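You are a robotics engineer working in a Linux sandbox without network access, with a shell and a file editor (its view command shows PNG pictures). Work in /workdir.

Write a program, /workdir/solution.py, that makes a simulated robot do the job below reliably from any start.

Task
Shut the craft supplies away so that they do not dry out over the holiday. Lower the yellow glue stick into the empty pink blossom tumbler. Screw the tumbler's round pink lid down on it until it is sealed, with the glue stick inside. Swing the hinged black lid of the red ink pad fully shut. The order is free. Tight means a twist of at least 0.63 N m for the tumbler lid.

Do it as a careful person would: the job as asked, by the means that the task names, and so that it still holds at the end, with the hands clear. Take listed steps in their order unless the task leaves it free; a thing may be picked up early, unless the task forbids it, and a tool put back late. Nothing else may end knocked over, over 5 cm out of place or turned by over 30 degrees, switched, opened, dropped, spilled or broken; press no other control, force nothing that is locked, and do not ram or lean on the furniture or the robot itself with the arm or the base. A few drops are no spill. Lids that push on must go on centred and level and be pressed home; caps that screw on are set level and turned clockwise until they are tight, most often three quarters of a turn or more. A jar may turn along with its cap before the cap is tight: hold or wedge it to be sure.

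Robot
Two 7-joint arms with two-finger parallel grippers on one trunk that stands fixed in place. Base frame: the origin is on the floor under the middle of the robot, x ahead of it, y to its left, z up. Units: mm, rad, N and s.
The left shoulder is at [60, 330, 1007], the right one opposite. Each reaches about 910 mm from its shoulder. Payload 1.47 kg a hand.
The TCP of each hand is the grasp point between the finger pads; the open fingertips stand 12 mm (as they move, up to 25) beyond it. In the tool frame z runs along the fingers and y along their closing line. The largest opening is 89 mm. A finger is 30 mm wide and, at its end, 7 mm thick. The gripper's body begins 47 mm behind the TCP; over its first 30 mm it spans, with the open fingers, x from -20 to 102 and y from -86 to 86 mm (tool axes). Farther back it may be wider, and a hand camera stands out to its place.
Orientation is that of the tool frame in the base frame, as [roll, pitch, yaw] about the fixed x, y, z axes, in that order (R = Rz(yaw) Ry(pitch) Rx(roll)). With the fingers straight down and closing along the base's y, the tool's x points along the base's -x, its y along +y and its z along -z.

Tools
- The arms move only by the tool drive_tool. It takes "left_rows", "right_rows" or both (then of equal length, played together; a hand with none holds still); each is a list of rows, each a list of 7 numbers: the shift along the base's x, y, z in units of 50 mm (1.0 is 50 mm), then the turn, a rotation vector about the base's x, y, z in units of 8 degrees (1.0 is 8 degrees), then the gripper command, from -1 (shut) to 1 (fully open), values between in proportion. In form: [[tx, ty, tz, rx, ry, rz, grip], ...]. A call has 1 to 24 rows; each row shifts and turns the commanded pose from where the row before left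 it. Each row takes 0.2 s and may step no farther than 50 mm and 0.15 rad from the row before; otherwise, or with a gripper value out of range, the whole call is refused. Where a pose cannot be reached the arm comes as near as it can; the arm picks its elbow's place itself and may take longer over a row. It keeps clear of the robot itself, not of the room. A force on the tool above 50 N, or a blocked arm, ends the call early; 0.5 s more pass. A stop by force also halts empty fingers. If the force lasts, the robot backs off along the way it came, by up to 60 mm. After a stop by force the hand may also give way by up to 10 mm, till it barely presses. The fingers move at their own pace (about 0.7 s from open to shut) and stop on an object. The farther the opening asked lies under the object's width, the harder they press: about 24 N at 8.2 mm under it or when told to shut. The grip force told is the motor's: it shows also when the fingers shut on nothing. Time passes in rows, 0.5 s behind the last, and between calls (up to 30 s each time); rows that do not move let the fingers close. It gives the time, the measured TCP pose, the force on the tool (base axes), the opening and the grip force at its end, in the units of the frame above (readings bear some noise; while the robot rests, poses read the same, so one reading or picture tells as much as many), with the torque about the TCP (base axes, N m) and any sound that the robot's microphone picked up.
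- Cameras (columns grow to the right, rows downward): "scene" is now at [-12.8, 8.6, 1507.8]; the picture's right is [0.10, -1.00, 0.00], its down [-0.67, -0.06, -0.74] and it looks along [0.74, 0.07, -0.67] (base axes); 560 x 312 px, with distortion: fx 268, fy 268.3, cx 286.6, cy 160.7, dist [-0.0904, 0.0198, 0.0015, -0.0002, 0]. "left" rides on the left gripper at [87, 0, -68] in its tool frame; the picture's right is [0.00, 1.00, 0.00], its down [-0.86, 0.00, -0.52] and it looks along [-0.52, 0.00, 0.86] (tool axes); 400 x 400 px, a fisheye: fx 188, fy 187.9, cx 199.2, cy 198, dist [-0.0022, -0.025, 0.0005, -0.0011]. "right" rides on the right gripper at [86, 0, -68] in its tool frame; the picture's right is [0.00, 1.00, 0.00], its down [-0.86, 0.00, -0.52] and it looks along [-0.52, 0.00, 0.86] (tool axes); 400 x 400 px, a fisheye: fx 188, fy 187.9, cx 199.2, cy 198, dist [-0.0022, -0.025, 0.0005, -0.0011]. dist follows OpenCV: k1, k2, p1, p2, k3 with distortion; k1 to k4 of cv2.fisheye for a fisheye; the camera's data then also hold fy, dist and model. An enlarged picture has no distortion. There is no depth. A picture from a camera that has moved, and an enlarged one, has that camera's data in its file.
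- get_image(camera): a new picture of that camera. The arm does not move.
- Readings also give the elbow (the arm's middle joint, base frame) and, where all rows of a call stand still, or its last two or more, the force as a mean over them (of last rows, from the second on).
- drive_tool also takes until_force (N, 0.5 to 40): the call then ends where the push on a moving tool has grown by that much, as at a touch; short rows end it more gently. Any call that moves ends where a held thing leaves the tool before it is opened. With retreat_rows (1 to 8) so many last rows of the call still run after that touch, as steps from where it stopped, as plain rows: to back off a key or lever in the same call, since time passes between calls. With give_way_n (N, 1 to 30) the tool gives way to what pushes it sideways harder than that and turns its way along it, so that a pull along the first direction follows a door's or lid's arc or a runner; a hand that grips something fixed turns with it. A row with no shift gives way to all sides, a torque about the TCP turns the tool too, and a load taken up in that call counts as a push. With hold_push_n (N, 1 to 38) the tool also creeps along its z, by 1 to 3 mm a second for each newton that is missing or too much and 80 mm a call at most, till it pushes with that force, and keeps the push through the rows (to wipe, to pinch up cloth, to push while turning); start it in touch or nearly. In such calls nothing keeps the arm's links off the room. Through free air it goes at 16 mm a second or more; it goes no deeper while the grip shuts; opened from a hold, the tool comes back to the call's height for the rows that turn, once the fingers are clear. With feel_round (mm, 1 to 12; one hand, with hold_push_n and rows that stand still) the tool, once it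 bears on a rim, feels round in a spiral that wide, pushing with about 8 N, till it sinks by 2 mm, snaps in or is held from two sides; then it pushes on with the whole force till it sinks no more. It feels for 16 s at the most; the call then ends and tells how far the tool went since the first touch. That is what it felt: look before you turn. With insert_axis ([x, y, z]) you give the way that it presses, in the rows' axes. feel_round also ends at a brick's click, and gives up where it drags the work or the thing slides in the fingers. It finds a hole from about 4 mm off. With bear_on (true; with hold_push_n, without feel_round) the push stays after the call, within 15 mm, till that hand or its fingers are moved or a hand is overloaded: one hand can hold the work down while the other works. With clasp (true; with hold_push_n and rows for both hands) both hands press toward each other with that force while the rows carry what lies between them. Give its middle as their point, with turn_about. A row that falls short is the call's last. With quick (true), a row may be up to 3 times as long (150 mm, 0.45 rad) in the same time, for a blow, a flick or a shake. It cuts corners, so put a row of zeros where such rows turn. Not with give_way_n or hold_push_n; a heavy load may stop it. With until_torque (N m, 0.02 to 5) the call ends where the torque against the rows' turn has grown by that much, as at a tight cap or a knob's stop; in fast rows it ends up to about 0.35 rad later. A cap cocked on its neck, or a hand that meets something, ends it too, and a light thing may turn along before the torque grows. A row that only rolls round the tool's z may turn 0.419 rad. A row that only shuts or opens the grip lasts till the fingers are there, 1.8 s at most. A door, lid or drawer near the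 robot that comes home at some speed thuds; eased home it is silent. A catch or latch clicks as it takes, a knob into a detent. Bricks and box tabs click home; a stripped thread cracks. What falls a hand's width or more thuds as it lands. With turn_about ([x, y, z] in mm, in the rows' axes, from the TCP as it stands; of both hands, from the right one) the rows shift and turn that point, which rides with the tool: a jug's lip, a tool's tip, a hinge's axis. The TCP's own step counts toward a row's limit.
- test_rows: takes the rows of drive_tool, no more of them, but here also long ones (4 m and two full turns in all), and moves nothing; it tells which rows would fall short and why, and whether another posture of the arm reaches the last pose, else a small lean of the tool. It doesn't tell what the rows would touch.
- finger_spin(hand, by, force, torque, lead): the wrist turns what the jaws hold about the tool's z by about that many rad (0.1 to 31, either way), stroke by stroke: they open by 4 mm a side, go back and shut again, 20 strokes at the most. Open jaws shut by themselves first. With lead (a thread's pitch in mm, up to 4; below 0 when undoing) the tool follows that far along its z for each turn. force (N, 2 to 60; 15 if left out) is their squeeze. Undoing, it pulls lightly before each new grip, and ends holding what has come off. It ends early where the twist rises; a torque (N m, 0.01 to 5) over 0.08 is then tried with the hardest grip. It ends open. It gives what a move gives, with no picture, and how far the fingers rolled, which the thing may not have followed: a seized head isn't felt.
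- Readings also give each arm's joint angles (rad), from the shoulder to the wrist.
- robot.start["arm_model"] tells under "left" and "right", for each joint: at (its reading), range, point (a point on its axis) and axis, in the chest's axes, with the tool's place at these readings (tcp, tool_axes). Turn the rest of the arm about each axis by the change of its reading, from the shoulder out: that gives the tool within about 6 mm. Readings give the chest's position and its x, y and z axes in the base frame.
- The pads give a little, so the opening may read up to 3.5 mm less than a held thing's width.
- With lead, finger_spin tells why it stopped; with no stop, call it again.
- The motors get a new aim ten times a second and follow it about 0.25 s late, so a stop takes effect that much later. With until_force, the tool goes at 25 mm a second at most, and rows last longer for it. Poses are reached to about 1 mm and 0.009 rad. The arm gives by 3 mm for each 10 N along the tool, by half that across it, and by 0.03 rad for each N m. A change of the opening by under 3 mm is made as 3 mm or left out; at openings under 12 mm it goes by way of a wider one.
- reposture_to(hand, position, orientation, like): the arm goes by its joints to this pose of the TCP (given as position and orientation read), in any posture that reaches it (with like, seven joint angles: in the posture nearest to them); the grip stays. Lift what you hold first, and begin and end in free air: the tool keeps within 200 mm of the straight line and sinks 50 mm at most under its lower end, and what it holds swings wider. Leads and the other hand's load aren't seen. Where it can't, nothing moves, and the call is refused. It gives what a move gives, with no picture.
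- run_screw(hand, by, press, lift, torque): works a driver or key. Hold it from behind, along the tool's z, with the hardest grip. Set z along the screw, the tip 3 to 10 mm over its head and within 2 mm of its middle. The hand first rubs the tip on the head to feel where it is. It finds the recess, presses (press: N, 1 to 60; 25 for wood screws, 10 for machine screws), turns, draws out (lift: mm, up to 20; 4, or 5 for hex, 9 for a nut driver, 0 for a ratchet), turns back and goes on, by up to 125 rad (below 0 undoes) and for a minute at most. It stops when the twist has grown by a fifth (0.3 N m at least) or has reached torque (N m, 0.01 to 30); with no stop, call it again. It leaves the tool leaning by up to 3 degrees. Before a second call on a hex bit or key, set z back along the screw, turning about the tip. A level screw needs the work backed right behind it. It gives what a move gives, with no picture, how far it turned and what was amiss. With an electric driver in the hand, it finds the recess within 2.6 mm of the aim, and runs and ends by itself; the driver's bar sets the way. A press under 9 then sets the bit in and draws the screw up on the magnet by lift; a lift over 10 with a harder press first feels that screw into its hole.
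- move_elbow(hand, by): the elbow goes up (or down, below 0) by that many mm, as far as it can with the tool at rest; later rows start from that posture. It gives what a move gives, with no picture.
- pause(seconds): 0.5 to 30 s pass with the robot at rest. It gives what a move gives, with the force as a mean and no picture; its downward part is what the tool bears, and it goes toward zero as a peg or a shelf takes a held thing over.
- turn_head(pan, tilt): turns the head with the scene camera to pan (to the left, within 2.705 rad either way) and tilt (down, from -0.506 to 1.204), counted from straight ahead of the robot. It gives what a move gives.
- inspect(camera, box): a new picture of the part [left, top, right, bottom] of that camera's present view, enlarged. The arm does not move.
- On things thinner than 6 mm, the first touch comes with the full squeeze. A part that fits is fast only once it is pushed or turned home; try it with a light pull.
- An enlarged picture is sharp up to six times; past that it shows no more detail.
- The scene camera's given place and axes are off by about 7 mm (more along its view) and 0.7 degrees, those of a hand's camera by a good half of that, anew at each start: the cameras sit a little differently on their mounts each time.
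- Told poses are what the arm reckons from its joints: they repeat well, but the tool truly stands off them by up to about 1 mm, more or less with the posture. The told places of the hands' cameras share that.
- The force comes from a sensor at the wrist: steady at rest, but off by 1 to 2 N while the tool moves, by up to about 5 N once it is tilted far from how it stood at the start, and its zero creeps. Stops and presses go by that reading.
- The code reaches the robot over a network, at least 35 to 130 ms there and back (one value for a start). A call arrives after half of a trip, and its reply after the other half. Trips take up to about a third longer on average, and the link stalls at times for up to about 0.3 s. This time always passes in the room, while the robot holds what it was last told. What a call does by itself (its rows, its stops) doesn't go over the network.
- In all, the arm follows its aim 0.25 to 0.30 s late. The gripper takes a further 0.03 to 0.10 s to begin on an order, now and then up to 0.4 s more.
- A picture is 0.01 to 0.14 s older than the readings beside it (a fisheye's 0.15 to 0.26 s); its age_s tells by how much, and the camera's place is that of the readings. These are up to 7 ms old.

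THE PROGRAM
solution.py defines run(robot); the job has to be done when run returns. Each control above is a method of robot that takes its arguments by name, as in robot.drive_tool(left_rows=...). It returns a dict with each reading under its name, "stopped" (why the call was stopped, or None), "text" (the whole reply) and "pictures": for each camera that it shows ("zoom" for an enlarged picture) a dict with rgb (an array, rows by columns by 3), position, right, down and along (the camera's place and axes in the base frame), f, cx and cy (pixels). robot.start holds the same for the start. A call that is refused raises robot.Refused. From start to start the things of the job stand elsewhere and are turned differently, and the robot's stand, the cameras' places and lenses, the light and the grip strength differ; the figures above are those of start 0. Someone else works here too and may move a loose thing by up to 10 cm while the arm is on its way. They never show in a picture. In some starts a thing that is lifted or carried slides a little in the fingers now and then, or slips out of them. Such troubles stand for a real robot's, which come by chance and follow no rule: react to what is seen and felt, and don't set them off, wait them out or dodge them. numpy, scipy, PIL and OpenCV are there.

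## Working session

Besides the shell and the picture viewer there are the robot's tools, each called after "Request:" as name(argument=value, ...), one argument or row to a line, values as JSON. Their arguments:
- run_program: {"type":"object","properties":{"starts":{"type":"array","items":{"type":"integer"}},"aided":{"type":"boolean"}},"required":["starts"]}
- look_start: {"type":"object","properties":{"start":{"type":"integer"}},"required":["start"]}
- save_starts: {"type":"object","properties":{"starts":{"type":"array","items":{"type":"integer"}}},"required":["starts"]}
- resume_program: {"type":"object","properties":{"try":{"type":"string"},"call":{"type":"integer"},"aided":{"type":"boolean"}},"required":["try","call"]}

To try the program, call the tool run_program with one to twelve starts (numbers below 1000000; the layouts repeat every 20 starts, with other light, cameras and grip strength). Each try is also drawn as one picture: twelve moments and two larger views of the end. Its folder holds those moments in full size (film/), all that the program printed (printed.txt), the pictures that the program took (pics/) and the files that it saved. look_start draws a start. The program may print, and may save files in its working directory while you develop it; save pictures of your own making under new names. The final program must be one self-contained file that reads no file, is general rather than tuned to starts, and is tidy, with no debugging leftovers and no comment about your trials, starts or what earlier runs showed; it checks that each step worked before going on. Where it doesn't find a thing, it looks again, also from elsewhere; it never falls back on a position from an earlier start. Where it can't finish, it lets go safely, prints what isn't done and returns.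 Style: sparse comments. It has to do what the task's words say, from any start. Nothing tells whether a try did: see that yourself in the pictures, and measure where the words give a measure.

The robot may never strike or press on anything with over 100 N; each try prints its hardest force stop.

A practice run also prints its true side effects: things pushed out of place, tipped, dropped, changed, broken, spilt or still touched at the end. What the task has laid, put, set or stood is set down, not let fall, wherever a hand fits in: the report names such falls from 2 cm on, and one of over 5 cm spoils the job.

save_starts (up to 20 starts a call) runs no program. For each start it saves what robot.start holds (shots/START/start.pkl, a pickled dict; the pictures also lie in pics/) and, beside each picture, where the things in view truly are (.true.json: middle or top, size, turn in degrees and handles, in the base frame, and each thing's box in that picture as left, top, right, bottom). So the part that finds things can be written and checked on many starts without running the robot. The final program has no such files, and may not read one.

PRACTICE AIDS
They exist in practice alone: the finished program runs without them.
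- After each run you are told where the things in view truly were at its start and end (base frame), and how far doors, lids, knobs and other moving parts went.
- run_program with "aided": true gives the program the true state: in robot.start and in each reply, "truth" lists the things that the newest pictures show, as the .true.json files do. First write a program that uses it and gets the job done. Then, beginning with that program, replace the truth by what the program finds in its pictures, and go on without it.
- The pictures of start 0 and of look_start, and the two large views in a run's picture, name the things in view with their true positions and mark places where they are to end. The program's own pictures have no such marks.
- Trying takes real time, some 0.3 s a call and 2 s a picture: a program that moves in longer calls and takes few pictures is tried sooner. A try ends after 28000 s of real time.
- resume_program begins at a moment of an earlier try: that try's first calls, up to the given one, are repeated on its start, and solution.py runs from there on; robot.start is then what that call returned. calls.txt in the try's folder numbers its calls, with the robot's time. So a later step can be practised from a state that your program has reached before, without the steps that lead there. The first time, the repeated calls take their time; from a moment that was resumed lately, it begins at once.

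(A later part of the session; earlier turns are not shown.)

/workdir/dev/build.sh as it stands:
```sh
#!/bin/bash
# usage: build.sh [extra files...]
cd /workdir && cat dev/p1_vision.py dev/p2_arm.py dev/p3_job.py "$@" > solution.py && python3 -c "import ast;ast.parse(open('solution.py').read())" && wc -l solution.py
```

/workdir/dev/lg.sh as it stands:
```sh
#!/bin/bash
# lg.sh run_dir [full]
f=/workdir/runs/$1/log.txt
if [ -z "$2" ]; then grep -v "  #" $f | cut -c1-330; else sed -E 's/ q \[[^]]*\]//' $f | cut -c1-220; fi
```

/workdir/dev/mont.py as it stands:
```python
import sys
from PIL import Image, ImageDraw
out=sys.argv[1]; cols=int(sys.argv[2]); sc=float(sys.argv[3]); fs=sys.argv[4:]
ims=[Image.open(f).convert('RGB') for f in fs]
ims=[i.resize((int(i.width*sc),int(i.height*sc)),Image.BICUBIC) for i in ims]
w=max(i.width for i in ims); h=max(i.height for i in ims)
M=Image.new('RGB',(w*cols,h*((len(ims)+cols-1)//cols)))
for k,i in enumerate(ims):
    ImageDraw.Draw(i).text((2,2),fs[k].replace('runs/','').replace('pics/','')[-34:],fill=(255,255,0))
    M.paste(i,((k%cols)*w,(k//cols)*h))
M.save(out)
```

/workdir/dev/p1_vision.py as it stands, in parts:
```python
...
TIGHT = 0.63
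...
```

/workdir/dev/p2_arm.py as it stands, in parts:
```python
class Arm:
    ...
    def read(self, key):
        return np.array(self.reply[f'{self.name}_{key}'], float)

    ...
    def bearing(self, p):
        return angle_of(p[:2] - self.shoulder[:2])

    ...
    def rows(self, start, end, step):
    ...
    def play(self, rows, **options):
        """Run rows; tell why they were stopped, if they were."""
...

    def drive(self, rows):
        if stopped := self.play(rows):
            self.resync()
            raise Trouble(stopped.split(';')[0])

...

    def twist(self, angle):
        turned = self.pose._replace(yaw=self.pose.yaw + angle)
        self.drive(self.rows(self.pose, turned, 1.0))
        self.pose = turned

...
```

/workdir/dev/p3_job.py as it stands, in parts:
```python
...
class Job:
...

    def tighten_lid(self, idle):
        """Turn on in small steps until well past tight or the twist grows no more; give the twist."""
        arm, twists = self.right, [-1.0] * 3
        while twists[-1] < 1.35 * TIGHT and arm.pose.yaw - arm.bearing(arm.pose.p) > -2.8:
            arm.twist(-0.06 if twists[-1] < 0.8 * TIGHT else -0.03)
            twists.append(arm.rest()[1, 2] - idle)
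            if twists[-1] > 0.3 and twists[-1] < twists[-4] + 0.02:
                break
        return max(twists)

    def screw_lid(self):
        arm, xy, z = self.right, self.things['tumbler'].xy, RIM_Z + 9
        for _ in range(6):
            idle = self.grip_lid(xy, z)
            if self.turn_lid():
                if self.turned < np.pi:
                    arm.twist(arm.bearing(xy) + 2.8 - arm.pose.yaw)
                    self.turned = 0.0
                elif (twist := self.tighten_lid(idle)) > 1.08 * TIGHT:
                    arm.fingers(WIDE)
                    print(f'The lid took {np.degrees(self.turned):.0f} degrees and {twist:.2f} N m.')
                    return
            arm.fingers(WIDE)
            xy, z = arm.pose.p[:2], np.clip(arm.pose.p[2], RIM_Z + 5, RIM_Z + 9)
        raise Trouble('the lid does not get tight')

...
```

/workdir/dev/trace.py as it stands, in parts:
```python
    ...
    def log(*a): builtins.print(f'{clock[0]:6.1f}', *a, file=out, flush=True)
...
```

Request:
run_program(
  starts=[1,2,14,18],
  aided=true,
)

```text
start 1: the program ran to its end; ended at 268 s after 174 calls; force stops 0; side effects: none; picture: runs/018_start1/film.png
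truly, at the start (base frame, mm): glue stick middle [770.0, -30.0, 788.0], turned -90.0 degrees; tumbler top [790.0, -150.0, 744.0], turned -90.0 degrees; blossom tumbler middle [790.0, -150.0, 811.0], turned -90.0 degrees; ink pad lid middle [784.0, 100.0, 784.0], turned to 100.6 degrees (shut 0.0, open 180.0)
truly, at the end (base frame, mm): glue stick middle [635.0, -120.0, 792.0], turned -100.0 degrees; tumbler top [639.0, -120.0, 744.0], turned -97.0 degrees; blossom tumbler middle [639.0, -120.0, 811.0], turned -97.0 degrees; ink pad lid middle [734.0, 100.0, 755.0], turned to -0.0 degrees (shut 0.0, open 180.0); tumbler lid middle [639.0, -120.0, 880.0], turned -83.0 degrees
truly, parts that move: ink pad lid turns from 0 (shut) to 180 (open) degrees: 100.6 at the start, -0 to 100.6 on the way, -0 at the end; left desk drawer slides from 0 (shut) to 330 (open) mm: 0 at the start, 0 to 0 on the way, 0 at the end; brown gel pen tip slides from 0 (shut) to 4 (open) mm: -0 at the start, -0 to -0 on the way, -0 at the end
stow_stick: the tumbler is not where it was seen
The lid took 341 degrees and 0.86 N m.
All done.

start 2: the program ran to its end; ended at 257 s after 147 calls; force stops 0; side effects: none; picture: runs/018_start2/film.png
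truly, at the start (base frame, mm): glue stick middle [720.0, 120.0, 788.0], turned -90.0 degrees; tumbler top [740.0, 0.0, 744.0], turned -90.0 degrees; blossom tumbler middle [740.0, 0.0, 811.0], turned -90.0 degrees; ink pad lid middle [734.0, 250.0, 784.0], turned to 100.6 degrees (shut 0.0, open 180.0)
truly, at the end (base frame, mm): glue stick middle [628.0, 0.0, 792.0], turned -114.0 degrees; tumbler top [632.0, -4.0, 744.0], turned -100.0 degrees; blossom tumbler middle [632.0, -4.0, 811.0], turned -100.0 degrees; ink pad lid middle [686.0, 250.0, 755.0], turned to -0.0 degrees (shut 0.0, open 180.0); ink pad middle [687.0, 250.0, 747.0], turned -90.0 degrees; lilac puffy sticker middle [865.0, 308.0, 741.0], turned -90.0 degrees; tumbler lid middle [632.0, -4.0, 880.0], turned -78.0 degrees; rose puffy sticker middle [895.0, 332.0, 741.0], turned -90.0 degrees; brown gel pen tip middle [871.0, -246.0, 746.0], slid to -0.0 (shut 0.0, open 4.0); sticker sheet middle [900.0, 320.0, 740.0], turned -90.0 degrees
truly, parts that move: ink pad lid turns from 0 (shut) to 180 (open) degrees: 100.6 at the start, -0 to 100.6 on the way, -0 at the end; left desk drawer slides from 0 (shut) to 330 (open) mm: 0 at the start, 0 to 0 on the way, 0 at the end; brown gel pen tip slides from 0 (shut) to 4 (open) mm: -0 at the start, -0 to -0 on the way, -0 at the end; brown gel pen clip turns from 0 (shut) to 12 (open) degrees: -0 at the start, -0 to -0 on the way, -0 at the end
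stow_stick: the tumbler is not where it was seen
The lid took 339 degrees and 0.69 N m.
All done.

start 14: the program ran to its end; ended at 225 s after 132 calls; force stops 0; side effects: none; picture: runs/018_start14/film.png
truly, at the start (base frame, mm): glue stick middle [570.0, 120.0, 788.0], turned -90.0 degrees; blossom tumbler middle [590.0, 0.0, 811.0], turned -90.0 degrees; ink pad lid middle [584.0, 250.0, 784.0], turned to 100.6 degrees (shut 0.0, open 180.0); tumbler lid middle [550.0, -150.0, 751.0], turned -90.0 degrees
truly, at the end (base frame, mm): glue stick middle [593.0, 1.0, 792.0], turned -103.0 degrees; tumbler top [590.0, 1.0, 744.0], turned -90.0 degrees; blossom tumbler middle [590.0, 1.0, 811.0], turned -90.0 degrees; ink pad lid middle [535.0, 250.0, 755.0], turned to -0.0 degrees (shut 0.0, open 180.0); raised right page middle [805.0, -477.0, 786.0], its own corners [[693.0, -433.0, 753.0], [714.0, -558.0, 802.0], [916.0, -527.0, 802.0], [898.0, -401.0, 753.0]], 96% lying open; lilac puffy sticker middle [715.0, 308.0, 741.0], turned -90.0 degrees; rose puffy sticker middle [745.0, 332.0, 741.0], turned -90.0 degrees; sticker sheet middle [750.0, 320.0, 740.0], turned -90.0 degrees; blossom notebook middle [784.0, -346.0, 747.0], turned -81.0 degrees; ink pad middle [536.0, 250.0, 747.0], turned -90.0 degrees; brown gel pen tip middle [721.0, -246.0, 746.0], slid to -0.0 (shut 0.0, open 4.0); pale puffy sticker middle [775.0, 308.0, 741.0], turned -90.0 degrees; brown felt pen cap middle [788.0, -677.0, 861.0], turned -12.0 degrees; red felt pen cap middle [777.0, -686.0, 861.0], turned 78.0 degrees; pale pink highlighter cap middle [744.0, -229.0, 745.0], turned -82.0 degrees; notebook cover middle [806.0, -493.0, 742.0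], turned to 180.0 degrees (shut 0.0, open 180.0)
truly, parts that move: ink pad lid turns from 0 (shut) to 180 (open) degrees: 100.6 at the start, -0 to 100.6 on the way, -0 at the end; notebook cover turns from 0 (shut) to 180 (open) degrees: 180 at the start, 180 to 180 on the way, 180 at the end; left desk drawer slides from 0 (shut) to 330 (open) mm: 0 at the start, 0 to 0 on the way, 0 at the end; brown gel pen tip slides from 0 (shut) to 4 (open) mm: -0 at the start, -0 to -0 on the way, -0 at the end
The lid took 339 degrees and 0.91 N m.
All done.

start 18: the program ran to its end; ended at 272 s after 182 calls; force stops 0; side effects: none; picture: runs/018_start18/film.png
truly, at the start (base frame, mm): glue stick middle [570.0, -30.0, 788.0], turned -90.0 degrees; tumbler top [590.0, -150.0, 744.0], turned -90.0 degrees; blossom tumbler middle [590.0, -150.0, 811.0], turned -90.0 degrees; ink pad lid middle [584.0, 100.0, 784.0], turned to 100.6 degrees (shut 0.0, open 180.0); ink pad middle [534.0, 100.0, 747.0], turned -90.0 degrees; tumbler lid middle [550.0, -300.0, 751.0], turned -90.0 degrees
truly, at the end (base frame, mm): glue stick middle [539.0, -161.0, 792.0], turned -117.0 degrees; tumbler top [540.0, -160.0, 744.0], turned -106.0 degrees; blossom tumbler middle [540.0, -160.0, 811.0], turned -106.0 degrees; ink pad lid middle [535.0, 99.0, 755.0], turned to -0.0 degrees (shut 0.0, open 180.0); tumbler lid middle [540.0, -160.0, 880.0], turned -96.0 degrees; brown gel pen tip middle [721.0, -396.0, 746.0], slid to -0.0 (shut 0.0, open 4.0); rose highlighter cap middle [741.0, -364.0, 746.0], turned -83.0 degrees; pale pink highlighter cap middle [744.0, -379.0, 745.0], turned -82.0 degrees; coral felt pen cap middle [745.0,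 -345.0, 746.0], turned -87.0 degrees; blue wave pen middle [778.0, -399.0, 745.0], turned -84.0 degrees; brown gel pen middle [780.0, -387.0, 745.0], turned -81.0 degrees; kitchen scale tare button middle [894.0, 430.0, 819.0], slid to -0.0 (shut 0.0, open 2.0); blossom notebook middle [784.0, -496.0, 747.0], turned -81.0 degrees; rose highlighter middle [797.0, -357.0, 745.0], turned -83.0 degrees; pale pink highlighter middle [800.0, -372.0, 745.0], turned -82.0 degrees; brown gel pen clip middle [816.0, -385.0, 748.0], turned to -0.0 degrees (shut 0.0, open 12.0)
truly, parts that move: ink pad lid turns from 0 (shut) to 180 (open) degrees: 100.6 at the start, -0 to 100.6 on the way, -0 at the end; kitchen scale tare button slides from 0 (shut) to 2 (open) mm: -0 at the start, -0 to -0 on the way, -0 at the end; blue wave pen clip turns from 0 (shut) to 12 (open) degrees: -0 at the start, -0 to -0 on the way, -0 at the end; left desk drawer slides from 0 (shut) to 330 (open) mm: 0 at the start, 0 to 0 on the way, 0 at the end; brown gel pen tip slides from 0 (shut) to 4 (open) mm: -0 at the start, -0 to -0 on the way, -0 at the end; brown gel pen clip turns from 0 (shut) to 12 (open) degrees: -0 at the start, -0 to -0 on the way, -0 at the end
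stow_stick: the views of the tumbler disagree
The lid took 339 degrees and 0.86 N m.
All done.
```

```bash
cd /workdir; dev/lg.sh 018_start2 full | tail -42 | cut -c1-150 | head -36; for r in runs/018_*; do echo $r; grep -E "until_force': (8|16|26|36)" $r/log.txt | sed -E 's/ q \[[^]]*\]//' | cut -c1-170; grep -E "mount" $r/log.txt; done
```

```text
 181.7   #109 r driv 4  [634.1, -4.4, 933.5] [3.14, -0.0, 0.27] F [-0.3, -0.2, -0.1] Tz 0.01 w 88.8 0.1 
 182.7   #110 r driv 2  [634.0, -4.5, 933.2] [3.14, -0.0, 0.27] F [-0.3, -0.1, -0.2] Tz 0.01 w 88.8 0.0 
 187.7   #111 r driv 22  [633.9, -4.7, 922.3] [-3.14, 0.0, 3.12] F [-0.3, 0.1, -0.1] Tz 0.01 w 88.8 0.1 
 188.6   #112 r driv 1  [635.0, -4.3, 924.5] [-3.14, 0.0, 3.12] F [-0.4, 0.0, -0.2] Tz 0.01 w 88.8 0.0 
 189.6   #113 r driv 2  [634.8, -4.4, 924.4] [-3.14, 0.0, 3.12] F [-0.3, -0.2, -0.1] Tz 0.01 w 88.8 0.1 
 193.2   #114 r driv 15 {'until_force': 5.0} [635.0, -4.6, 892.1] [-3.14, 0.0, 3.12] F [-0.1, -0.2, 0.1] Tz 0.01 w 88.8 0.0 
 194.2   #115 r driv 2  [635.1, -4.4, 892.5] [-3.14, 0.0, 3.12] F [-0.1, -0.1, 0.1] Tz 0.02 w 88.8 0.0 
 195.8   #116 r driv 1  [635.1, -4.7, 892.9] [-3.14, 0.0, 3.12] F [-0.5, -0.5, 2.1] Tz 0.02 w 86.9 27.4 
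 201.3   #117 r driv 24 {'hold_push_n': 6.0, 'until_torque': 0.25} [634.4, -4.5, 891.6] [-3.14, 0.0, 0.72] F [-3.0, -2.7, 5.4] Tz 0.09 w 86.9 28.0 
 206.1   #118 r driv 21 {'hold_push_n': 6.0, 'until_torque': 0.25} [634.2, -3.0, 889.9] [-3.14, -0.0, -1.39] F [-2.9, -0.1, 5.7] Tz 0.09 w 86.9 27.7 
 207.8   #119 r driv 1  [633.8, -3.3, 889.8] [-3.14, -0.0, -1.38] F [-0.3, -0.2, -0.3] Tz 0.0 w 88.8 0.0 
 209.2   #120 r driv 4  [635.1, -4.3, 920.4] [-3.14, -0.0, -1.38] F [-0.3, 0.0, -0.3] Tz 0.0 w 88.8 0.0 
 210.0   #121 r driv 1  [633.8, -3.2, 924.4] [3.14, -0.0, -1.38] F [-0.1, -0.1, -0.2] Tz 0.0 w 88.8 0.0 
 215.4   #122 r driv 24  [634.1, -4.1, 924.6] [3.13, -0.0, 1.89] F [-0.3, -0.1, -0.2] Tz 0.0 w 88.8 0.2 
 218.1   #123 r driv 10  [633.6, -2.9, 924.6] [3.14, 0.0, 3.12] F [-0.3, 0.0, -0.1] Tz 0.0 w 88.8 0.1 
 219.1   #124 r driv 2  [633.8, -3.1, 924.6] [3.14, 0.0, 3.11] F [-0.1, -0.1, -0.2] Tz 0.0 w 88.8 0.1 
 222.7   #125 r driv 15 {'until_force': 5.0} [634.3, -3.3, 891.1] [3.14, 0.0, 3.11] F [-0.4, -1.2, 0.4] Tz -0.01 w 88.8 0.2 
 223.7   #126 r driv 2  [634.3, -3.5, 891.0] [3.14, 0.0, 3.11] F [-0.1, -0.7, -0.3] Tz 0.0 w 88.8 0.1 
 225.5   #127 r driv 1  [634.3, -3.6, 891.8] [-3.14, 0.0, 3.12] F [0.3, -3.0, 2.5] Tz -0.08 w 86.9 27.7 
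 230.9   #128 r driv 24 {'hold_push_n': 6.0, 'until_torque': 0.25} [634.5, -3.9, 891.2] [-3.14, 0.0, 1.92] F [-1.5, -3.9, 4.9] Tz 0.09 w 86.9 28.2 
 232.7   #129 r driv 24 {'hold_push_n': 6.0, 'until_torque': 0.25} [634.2, -3.8, 891.1] [3.14, 0.0, 1.71] F [0.1, -0.9, 0.2] Tz -0.27 w 86.9 27.6 stop
 233.5   #130 r driv 1  [633.8, -3.9, 891.0] [3.14, 0.0, 1.67] F [-0.2, -1.4, 0.2] Tz 0.48 w 86.9 27.6 
 234.7   #131 r driv 2  [633.9, -4.0, 891.0] [3.14, 0.0, 1.67] F [-0.3, -0.9, -0.1] Tz 0.46 w 86.9 27.2 
 235.5   #132 r driv 1  [634.3, -4.0, 891.0] [-3.14, 0.0, 1.61] F [-0.2, -1.1, -0.1] Tz 0.63 w 86.9 27.2 
 236.5   #133 r driv 2  [634.3, -4.0, 891.0] [-3.14, 0.0, 1.61] F [-0.4, -0.9, -0.2] Tz 0.62 w 86.9 27.1 
 237.3   #134 r driv 1  [634.2, -4.0, 891.0] [3.14, 0.0, 1.58] F [-0.1, -0.8, 0.0] Tz 0.63 w 86.9 27.6 
 238.3   #135 r driv 2  [634.2, -4.0, 891.0] [3.14, 0.0, 1.58] F [-0.4, -0.8, 0.0] Tz 0.61 w 86.9 27.8 
 239.2   #136 r driv 1  [633.8, -3.7, 891.0] [-3.14, 0.0, 1.56] F [-0.9, -0.6, -0.1] Tz 0.68 w 86.9 28.1 
 240.2   #137 r driv 2  [633.8, -3.8, 891.0] [-3.14, 0.0, 1.56] F [-1.1, -0.3, 0.0] Tz 0.69 w 86.9 27.9 
 241.1   #138 r driv 1  [633.8, -3.8, 891.0] [3.14, 0.0, 1.52] F [-2.1, -0.8, 0.4] Tz 0.62 w 86.9 27.7 
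 242.1   #139 r driv 2  [633.9, -3.9, 891.0] [3.14, 0.0, 1.52] F [-1.6, -0.5, -0.2] Tz 0.54 w 86.9 27.8 
 242.1 tight 0.69 idle 0.0 turned 338.74416130624195
 243.5   #140 r driv 1  [635.0, -3.6, 891.0] [3.14, 0.0, 1.5] F [-0.3, -0.1, -0.1] Tz 0.02 w 88.8 0.0 
 243.5 PRINT The lid took 339 degrees and 0.69 N m.
 244.9   #141 r driv 4  [634.7, -2.8, 950.1] [3.14, 0.0, 1.5] F [0.0, 0.1, -0.3] Tz 0.0 w 88.8 0.1 
 247.8   #142 r driv 11  [620.4, -400.9, 1080.2] [-3.14, -0.0, -0.0] F [-0.1, -0.1, 0.0] Tz 0.0 w 88.8 0.1 
runs/018_start1
  27.6   #13 l driv 15 {'until_force': 8.0} [715.8, 99.7, 785.7] [3.14, -0.46, 0.0] F [-0.6, 0.4, 2.0] Tz 0.01 w 36.5 0.2 heard: click stopped in row 15 
  44.7 mount right [ 0.4 -1.8  0.7 -0.1 -0.3  0. ]
runs/018_start14
  26.6   #13 l driv 15 {'until_force': 8.0} [520.4, 253.5, 781.4] [-3.14, 0.0, -0.0] F [0.1, 0.4, 1.0] Tz 0.01 w 36.0 0.1 heard: click stopped in row 14 
  44.8 mount right [-0.5 -2.   5.8 -0.3  0.7  0. ]
runs/018_start18
  28.8   #15 l driv 15 {'until_force': 8.0} [518.9, 97.6, 781.4] [3.14, 0.0, 0.0] F [-0.3, 0.3, 2.6] Tz 0.01 w 35.9 0.3 heard: click stopped in row 14 
  62.5 mount right [-2.4  2.1  5.8 -0.3  0.1 -0. ]
runs/018_start2
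  27.4   #13 l driv 15 {'until_force': 8.0} [680.0, 248.9, 784.3] [3.14, -0.1, 0.0] F [0.3, 0.3, 2.6] Tz 0.0 w 36.0 0.3 stopped in row 14 
  29.9   #14 l driv 15 {'until_force': 16.0} [680.3, 249.6, 782.1] [3.14, -0.1, 0.0] F [-0.3, 0.0, 1.5] Tz 0.0 w 29.5 0.2 heard: click stopped in row 9 (
  56.0 mount right [-0.   1.2  0.6  0.1  0.3 -0.1]
```

View /workdir/runs/018_start2/film.png

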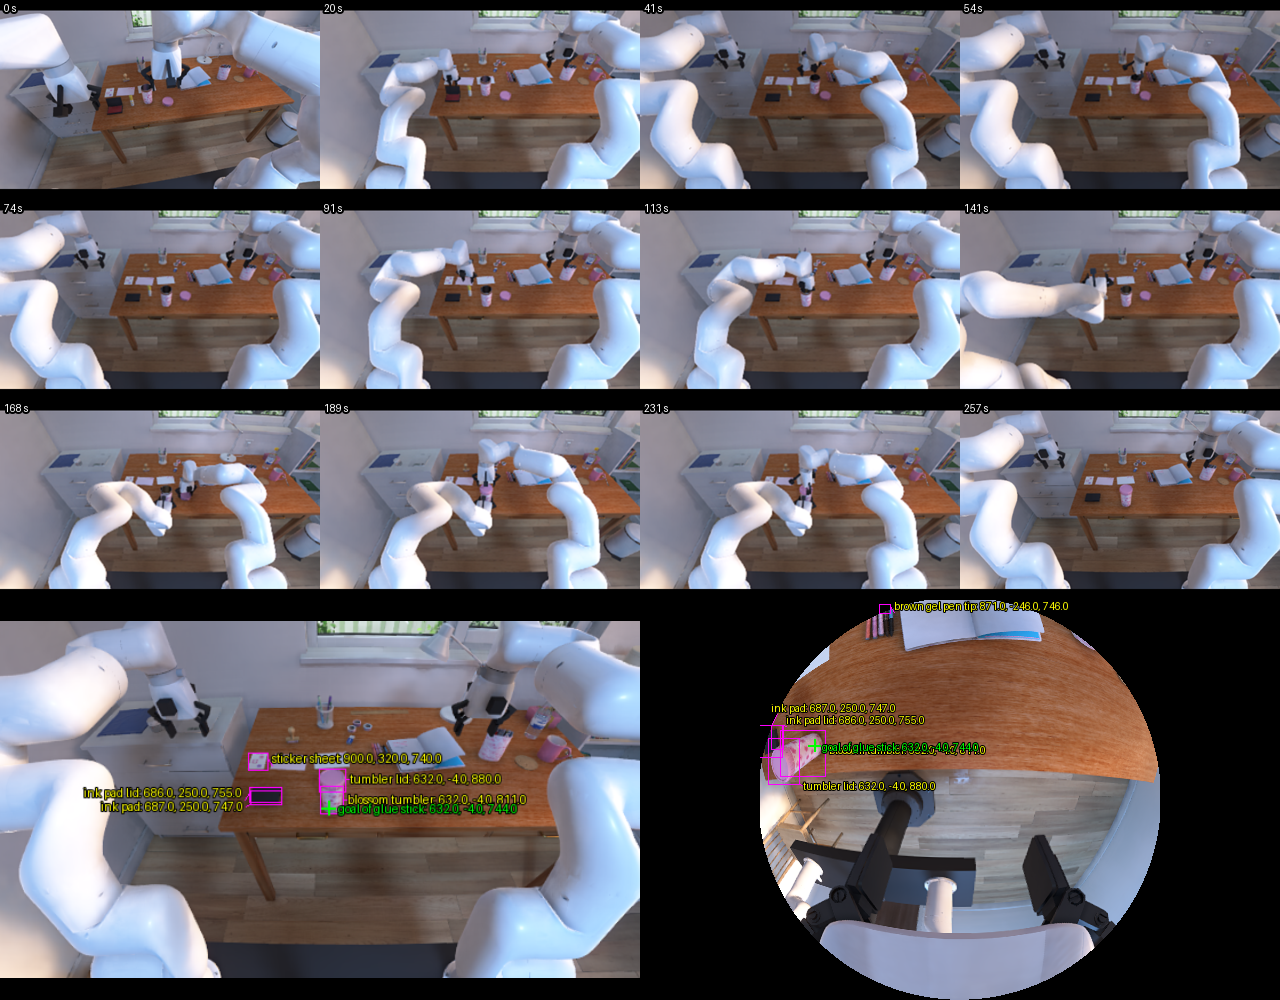

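```bash
cd /workdir && cat > dev/m2.py <<'EOF'

def MAIN(robot):
    def state(tag, r):
        robot.get_image(camera='right')
        LOG(tag, 'yaw', round(np.degrees(r['right_orientation'][2]), 1), 'z', r['right_position'][2], 'Tz', r['right_ft_torque'][2], r['left_ft_torque'], 'F', r['right_force'], r['left_force'], 'w', r['right_width'], r['left_width'], 'g', r['right_grip_force'], r['left_grip_force'],
            'lid', KNOWN.get('tumbler lid', {}).get('yaw'), 'T', KNOWN.get('blossom tumbler', {}).get('yaw'), KNOWN.get('blossom tumbler', {}).get('tilt'))
    row = lambda a: [0, 0, 0, 0, 0, a / np.radians(8), -1]
    state('S', robot.drive_tool(right_rows=[row(0)] * 2))
    for i in range(12):
        state('A', robot.drive_tool(right_rows=[row(-0.04), row(0), row(0), row(0)]))
    for i in range(6):
        state('B', robot.drive_tool(right_rows=[row(-0.04), row(0), row(0), row(0)], hold_push_n=15.0, bear_on=True))
EOF
dev/build.sh dev/trace.py dev/m2.py; grep -n "^12[789] \|^130 " runs/018_start2/calls.txt
```

```text
1020 solution.py
127:127 225.5 s drive_tool
128:128 230.9 s drive_tool
129:129 232.7 s drive_tool
130:130 233.5 s drive_tool
```

Request:
resume_program(
  try="018_start2",
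  call=129,
  aided=true,
)

```text
start 2: the program ran to its end; ended at 261 s after 38 calls; force stops 0; side effects: tumbler is still touched; tumbler/cap is still touched; picture: runs/019_start2/film.png
truly, at the start (base frame, mm): glue stick middle [720.0, 120.0, 788.0], turned -90.0 degrees; tumbler top [740.0, 0.0, 744.0], turned -90.0 degrees; blossom tumbler middle [740.0, 0.0, 811.0], turned -90.0 degrees; ink pad lid middle [734.0, 250.0, 784.0], turned to 100.6 degrees (shut 0.0, open 180.0)
truly, at the end (base frame, mm): glue stick middle [631.0, 4.0, 793.0], turned -136.0 degrees; tumbler top [633.0, -1.0, 744.0], turned -121.0 degrees; blossom tumbler middle [634.0, -1.0, 812.0], turned -121.0 degrees; ink pad lid middle [686.0, 250.0, 755.0], turned to -0.0 degrees (shut 0.0, open 180.0); tumbler lid middle [635.0, -1.0, 880.0], turned -107.0 degrees; left desk drawer middle [749.0, 71.0, 653.0], slid to 0.0 (shut 0.0, open 330.0); ink pad middle [687.0, 250.0, 747.0], turned -90.0 degrees; white postcard middle [900.0, 0.0, 740.0], turned -84.0 degrees; pink postcard middle [890.0, 180.0, 740.0], turned -95.0 degrees; coral felt pen cap middle [895.0, -195.0, 746.0], turned -87.0 degrees; rose highlighter cap middle [891.0, -214.0, 746.0], turned -83.0 degrees; brown gel pen tip middle [871.0, -246.0, 746.0], slid to -0.0 (shut 0.0, open 4.0); pale pink highlighter cap middle [894.0, -229.0, 745.0], turned -82.0 degrees; coral felt pen middle [951.0, -192.0, 745.0], turned -87.0 degrees; brown gel pen middle [930.0, -237.0, 745.0], turned -81.0 degrees; rose highlighter middle [947.0, -207.0, 745.0], turned -83.0 degrees
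truly, parts that move: ink pad lid turns from 0 (shut) to 180 (open) degrees: 100.6 at the start, -0 to 100.6 on the way, -0 at the end; left desk drawer slides from 0 (shut) to 330 (open) mm: 0 at the start, 0 to 0 on the way, 0 at the end; notebook cover turns from 0 (shut) to 180 (open) degrees: 180 at the start, 180 to 180 on the way, 180 at the end; brown gel pen tip slides from 0 (shut) to 4 (open) mm: -0 at the start, -0 to -0 on the way, -0 at the end
```

```bash
cd /workdir && dev/lg.sh 019_start2 | cut -c1-200; dev/lg.sh 018_start2 full | grep -E " l (driv|repo)" | tail -9 | head -6 | cut -c1-150;  python3 dev/mont.py pics/a.png 2 1.5 $(ls runs/019_start2/pics/*right.png | tail -19 | sed -n '1p;$p')
```

```text
 233.7 S yaw 97.8 z 890.9 Tz -0.36 [0.03, 0.53, 0.38] F [-0.4, -0.5, 0.1] [-3.7, 0.4, 3.8] w 86.9 72.0 g 27.5 27.4 lid -68.0 T -96.0 0
 235.2 A yaw 96.6 z 890.9 Tz 0.29 [0.15, 0.54, -0.19] F [-0.5, -0.7, -0.1] [-5.0, 1.8, 3.9] w 86.9 72.0 g 27.8 27.8 lid -70.0 T -97.0 0
 236.7 A yaw 94.5 z 890.9 Tz 0.5 [0.09, 0.41, -0.44] F [0.2, -0.5, -0.4] [-4.8, 1.8, 3.5] w 86.9 72.0 g 28.3 28.4 lid -72.0 T -97.0 0
 238.2 A yaw 92.3 z 890.9 Tz 0.6 [0.11, 0.45, -0.52] F [0.1, -0.8, -0.1] [-4.9, 1.8, 3.8] w 86.9 72.0 g 27.7 27.5 lid -74.0 T -97.0 0
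 239.8 A yaw 90.2 z 890.9 Tz 0.7 [0.09, 0.51, -0.59] F [-1.5, -0.9, 0.0] [-3.9, 1.7, 3.6] w 86.9 72.0 g 27.7 27.9 lid -76.0 T -98.0 1
 241.3 A yaw 87.9 z 890.9 Tz 0.65 [0.12, 0.5, -0.58] F [-1.1, -0.2, -0.2] [-3.2, 2.2, 3.5] w 86.9 72.0 g 27.6 28.0 lid -78.0 T -100.0 1
 242.8 A yaw 85.2 z 890.9 Tz 0.52 [0.02, 0.52, -0.46] F [-1.5, -0.7, 0.0] [-3.3, 1.9, 3.5] w 86.9 72.0 g 27.9 27.7 lid -81.0 T -102.0 1
 244.3 A yaw 82.8 z 891.0 Tz 0.43 [0.07, 0.49, -0.36] F [-1.2, -0.5, -0.2] [-3.6, 1.7, 3.4] w 86.9 72.0 g 28.3 27.7 lid -83.0 T -105.0 0
 245.8 A yaw 80.5 z 891.1 Tz 0.34 [0.04, 0.51, -0.29] F [-0.8, -0.6, 0.0] [-3.5, 1.6, 3.4] w 86.9 71.5 g 27.6 26.7 lid -86.0 T -107.0 1
 247.4 A yaw 78.0 z 891.2 Tz 0.15 [0.03, 0.53, -0.14] F [-1.8, -0.4, 0.2] [-2.9, 1.6, 3.4] w 86.9 71.3 g 27.7 25.5 lid -88.0 T -110.0 1
 248.9 A yaw 75.6 z 891.0 Tz 0.24 [0.05, 0.53, -0.25] F [-0.1, -0.9, -0.3] [-4.4, 1.8, 3.7] w 86.9 70.8 g 28.0 24.7 lid -91.0 T -112.0 0
 250.4 A yaw 74.0 z 890.8 Tz 0.49 [0.04, 0.56, -0.48] F [0.1, -1.2, -0.3] [-4.6, 2.2, 3.6] w 86.9 70.3 g 27.3 23.7 lid -92.0 T -114.0 0
 252.0 A yaw 72.0 z 890.9 Tz 0.73 [0.05, 0.58, -0.69] F [-1.0, -1.0, 0.1] [-3.8, 2.1, 3.6] w 86.9 70.3 g 27.6 24.2 lid -94.0 T -115.0 1
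 253.5 B yaw 69.7 z 891.1 Tz 0.79 [-0.12, 0.61, -0.72] F [-5.9, -3.5, 14.9] [-2.5, 2.3, 3.6] w 86.9 70.8 g 27.9 24.2 lid -96.0 T -116.0 1
 255.0 B yaw 67.6 z 890.9 Tz 0.82 [-0.12, 0.57, -0.77] F [-5.1, -3.7, 15.6] [-2.1, 2.5, 3.6] w 86.9 70.8 g 27.7 24.1 lid -98.0 T -116.0 1
 256.5 B yaw 65.4 z 890.8 Tz 0.92 [-0.03, 0.58, -0.87] F [-4.7, -3.3, 15.5] [-1.7, 2.6, 3.6] w 86.9 70.8 g 27.6 24.1 lid -100.0 T -116.0 1
 258.0 B yaw 63.2 z 890.8 Tz 0.93 [0.04, 0.52, -0.84] F [-4.9, -2.2, 15.4] [-2.1, 3.1, 3.4] w 86.9 70.8 g 28.0 24.9 lid -102.0 T -117.0 1
 259.5 B yaw 60.8 z 890.5 Tz 0.89 [0.06, 0.53, -0.78] F [-4.6, -1.8, 15.3] [-2.4, 3.6, 3.4] w 86.9 71.3 g 28.5 25.8 lid -104.0 T -119.0 1
 261.0 B yaw 58.4 z 890.2 Tz 0.85 [0.06, 0.54, -0.74] F [-3.7, -0.9, 13.8] [-1.8, 4.2, 3.7] w 86.9 71.5 g 27.9 27.0 lid -107.0 T -121.0 1
 261.0 END cpu 0.7
 115.1   #73 l driv 5  [634.9, -4.9, 950.7] [3.14, -0.07, -0.53] F [-0.1, 0.0, 0.4] Tz 0.0 w 30.5 0.0 
 117.5   #74 l driv 9  [619.5, 400.5, 1079.3] [3.14, 0.0, 0.0] F [-0.3, -0.2, 0.2] Tz -0.01 w 88.8 0.1 
 140.8   #87 l repo 0  [559.5, 150.1, 1049.6] [1.78, -1.57, 1.46] F [-4.1, 0.5, 4.1] Tz -0.12 w 88.8 0.0 
 144.6   #88 l driv 16  [570.7, 6.7, 796.9] [2.84, -1.57, 0.13] F [-4.5, 0.6, 3.5] Tz 0.04 w 88.8 0.2 
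 149.2   #89 l driv 16 {'until_force': 4.0} [629.6, -3.9, 797.3] [3.03, -1.57, -0.07] F [-4.4, 0.8, 3.5] Tz 0.01 w 88.8 0.1 
 151.0   #90 l driv 1  [629.7, -4.4, 797.4] [-0.03, -1.57, 3.0] F [-4.6, 1.0, 4.6] Tz 0.02 w 72.0 27.6 
```

View /workdir/pics/a.png

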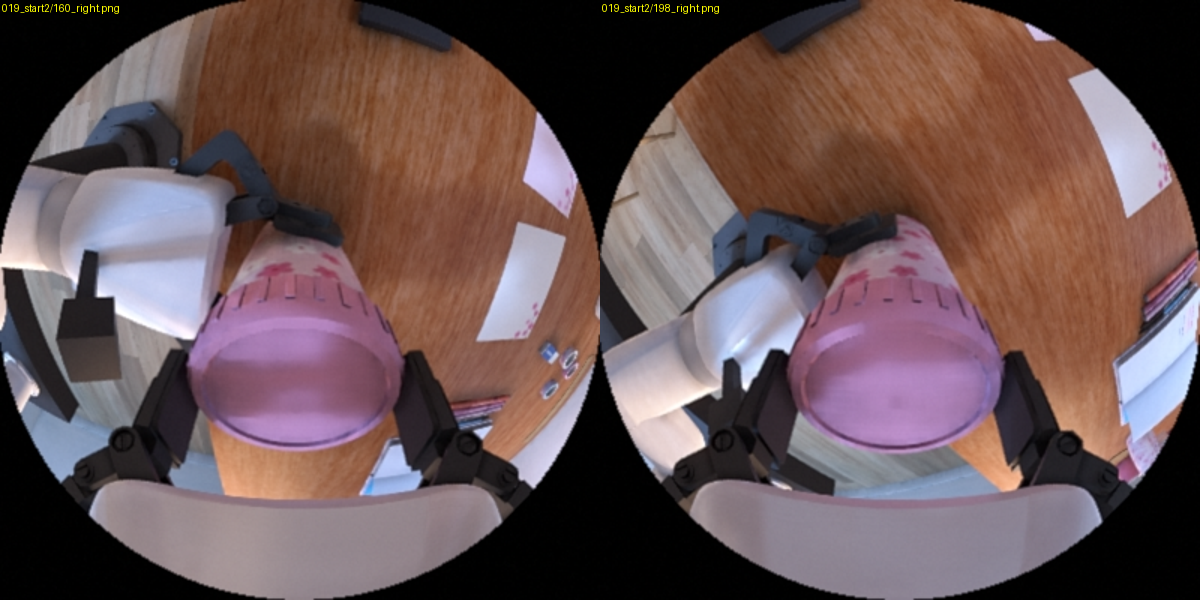

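```bash
cd /workdir && python3 - <<'EOF'
s=open('dev/p3_job.py').read()
old=s[s.index("    def tighten_lid"):s.index("    def screw_lid")]
s=s.replace(old,'''    def tighten_lid(self, idle):
        """Turn on in small steps, pressing the tumbler to the desk, until well past tight; give the twist."""
        arm, twist = self.right, 0.0
        end = max(arm.pose.yaw - 1.2, arm.bearing(arm.pose.p) - 2.8)
        while twist < 1.32 * TIGHT and arm.pose.yaw > end:
            arm.twist(-0.035, hold_push_n=12.0)
            twist = max(twist, arm.read('ft_torque')[2] - idle)
        return twist

''')
open('dev/p3_job.py','w').write(s)
s=open('dev/p2_arm.py').read()
s=s.replace("""    def twist(self, angle):
        turned = self.pose._replace(yaw=self.pose.yaw + angle)
        self.drive(self.rows(self.pose, turned, 1.0))""","""    def twist(self, angle, **options):
        turned = self.pose._replace(yaw=self.pose.yaw + angle)
        self.drive(self.rows(self.pose, turned, 1.0) + [self.row()] * 3, **options)""")
s=s.replace("""    def drive(self, rows):
        if stopped := self.play(rows):""","""    def drive(self, rows, **options):
        if stopped := self.play(rows, **options):""")
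open('dev/p2_arm.py','w').write(s)
EOF
cat > dev/sum.sh <<'EOF'
#!/bin/bash
# sum.sh prefix : short summary of each try
for r in /workdir/runs/$1*; do f=$r/log.txt; echo "== $(basename $r) calls=$(grep -c . $r/calls.txt) feel=$(grep -c "until_force': 5.0.*stopped" $f) press=$(grep -E "until_force': (8|16|26|36)" $f | grep -c .) click=$(grep -c 'heard: click' $f) other=$(grep -o 'heard: [a-z ,]*' $f | grep -v click | tr '\n' ';')"; grep -E "PRINT|place|entry|Traceback" $f | cut -c1-150 | grep -v "All done"; done
EOF
chmod +x dev/sum.sh; dev/build.sh dev/trace.py; dev/sum.sh 018
```

```text
1007 solution.py
== 018_start1 calls=174 feel=1 press=1 click=1 other=
  33.7 place tumbler [ 700. -165.]
  68.8 PRINT stow_stick: the tumbler is not where it was seen
  73.2 place tumbler [ 640. -120.]
 114.9 entry right [ 644.1 -118.7  998.2] yaw 0.35 lean 0.23
 255.3 PRINT The lid took 341 degrees and 0.86 N m.
== 018_start14 calls=132 feel=1 press=1 click=1 other=
  67.4 entry left [590.4   0.4 997.5] yaw -0.56 lean 0.00
 211.5 PRINT The lid took 339 degrees and 0.91 N m.
== 018_start18 calls=182 feel=1 press=1 click=1 other=
  46.6 PRINT stow_stick: the views of the tumbler disagree
  51.1 place tumbler [ 540. -160.]
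  97.3 entry right [ 540.2 -159.8  998.5] yaw 0.34 lean 0.00
 257.7 PRINT The lid took 339 degrees and 0.86 N m.
== 018_start2 calls=147 feel=1 press=2 click=1 other=
  36.6 place tumbler [655. -40.]
  40.7 PRINT stow_stick: the tumbler is not where it was seen
  44.6 place tumbler [635.  -5.]
  99.8 entry left [635.1  -5.1 997.8] yaw -0.53 lean 0.08
 243.5 PRINT The lid took 339 degrees and 0.69 N m.
```

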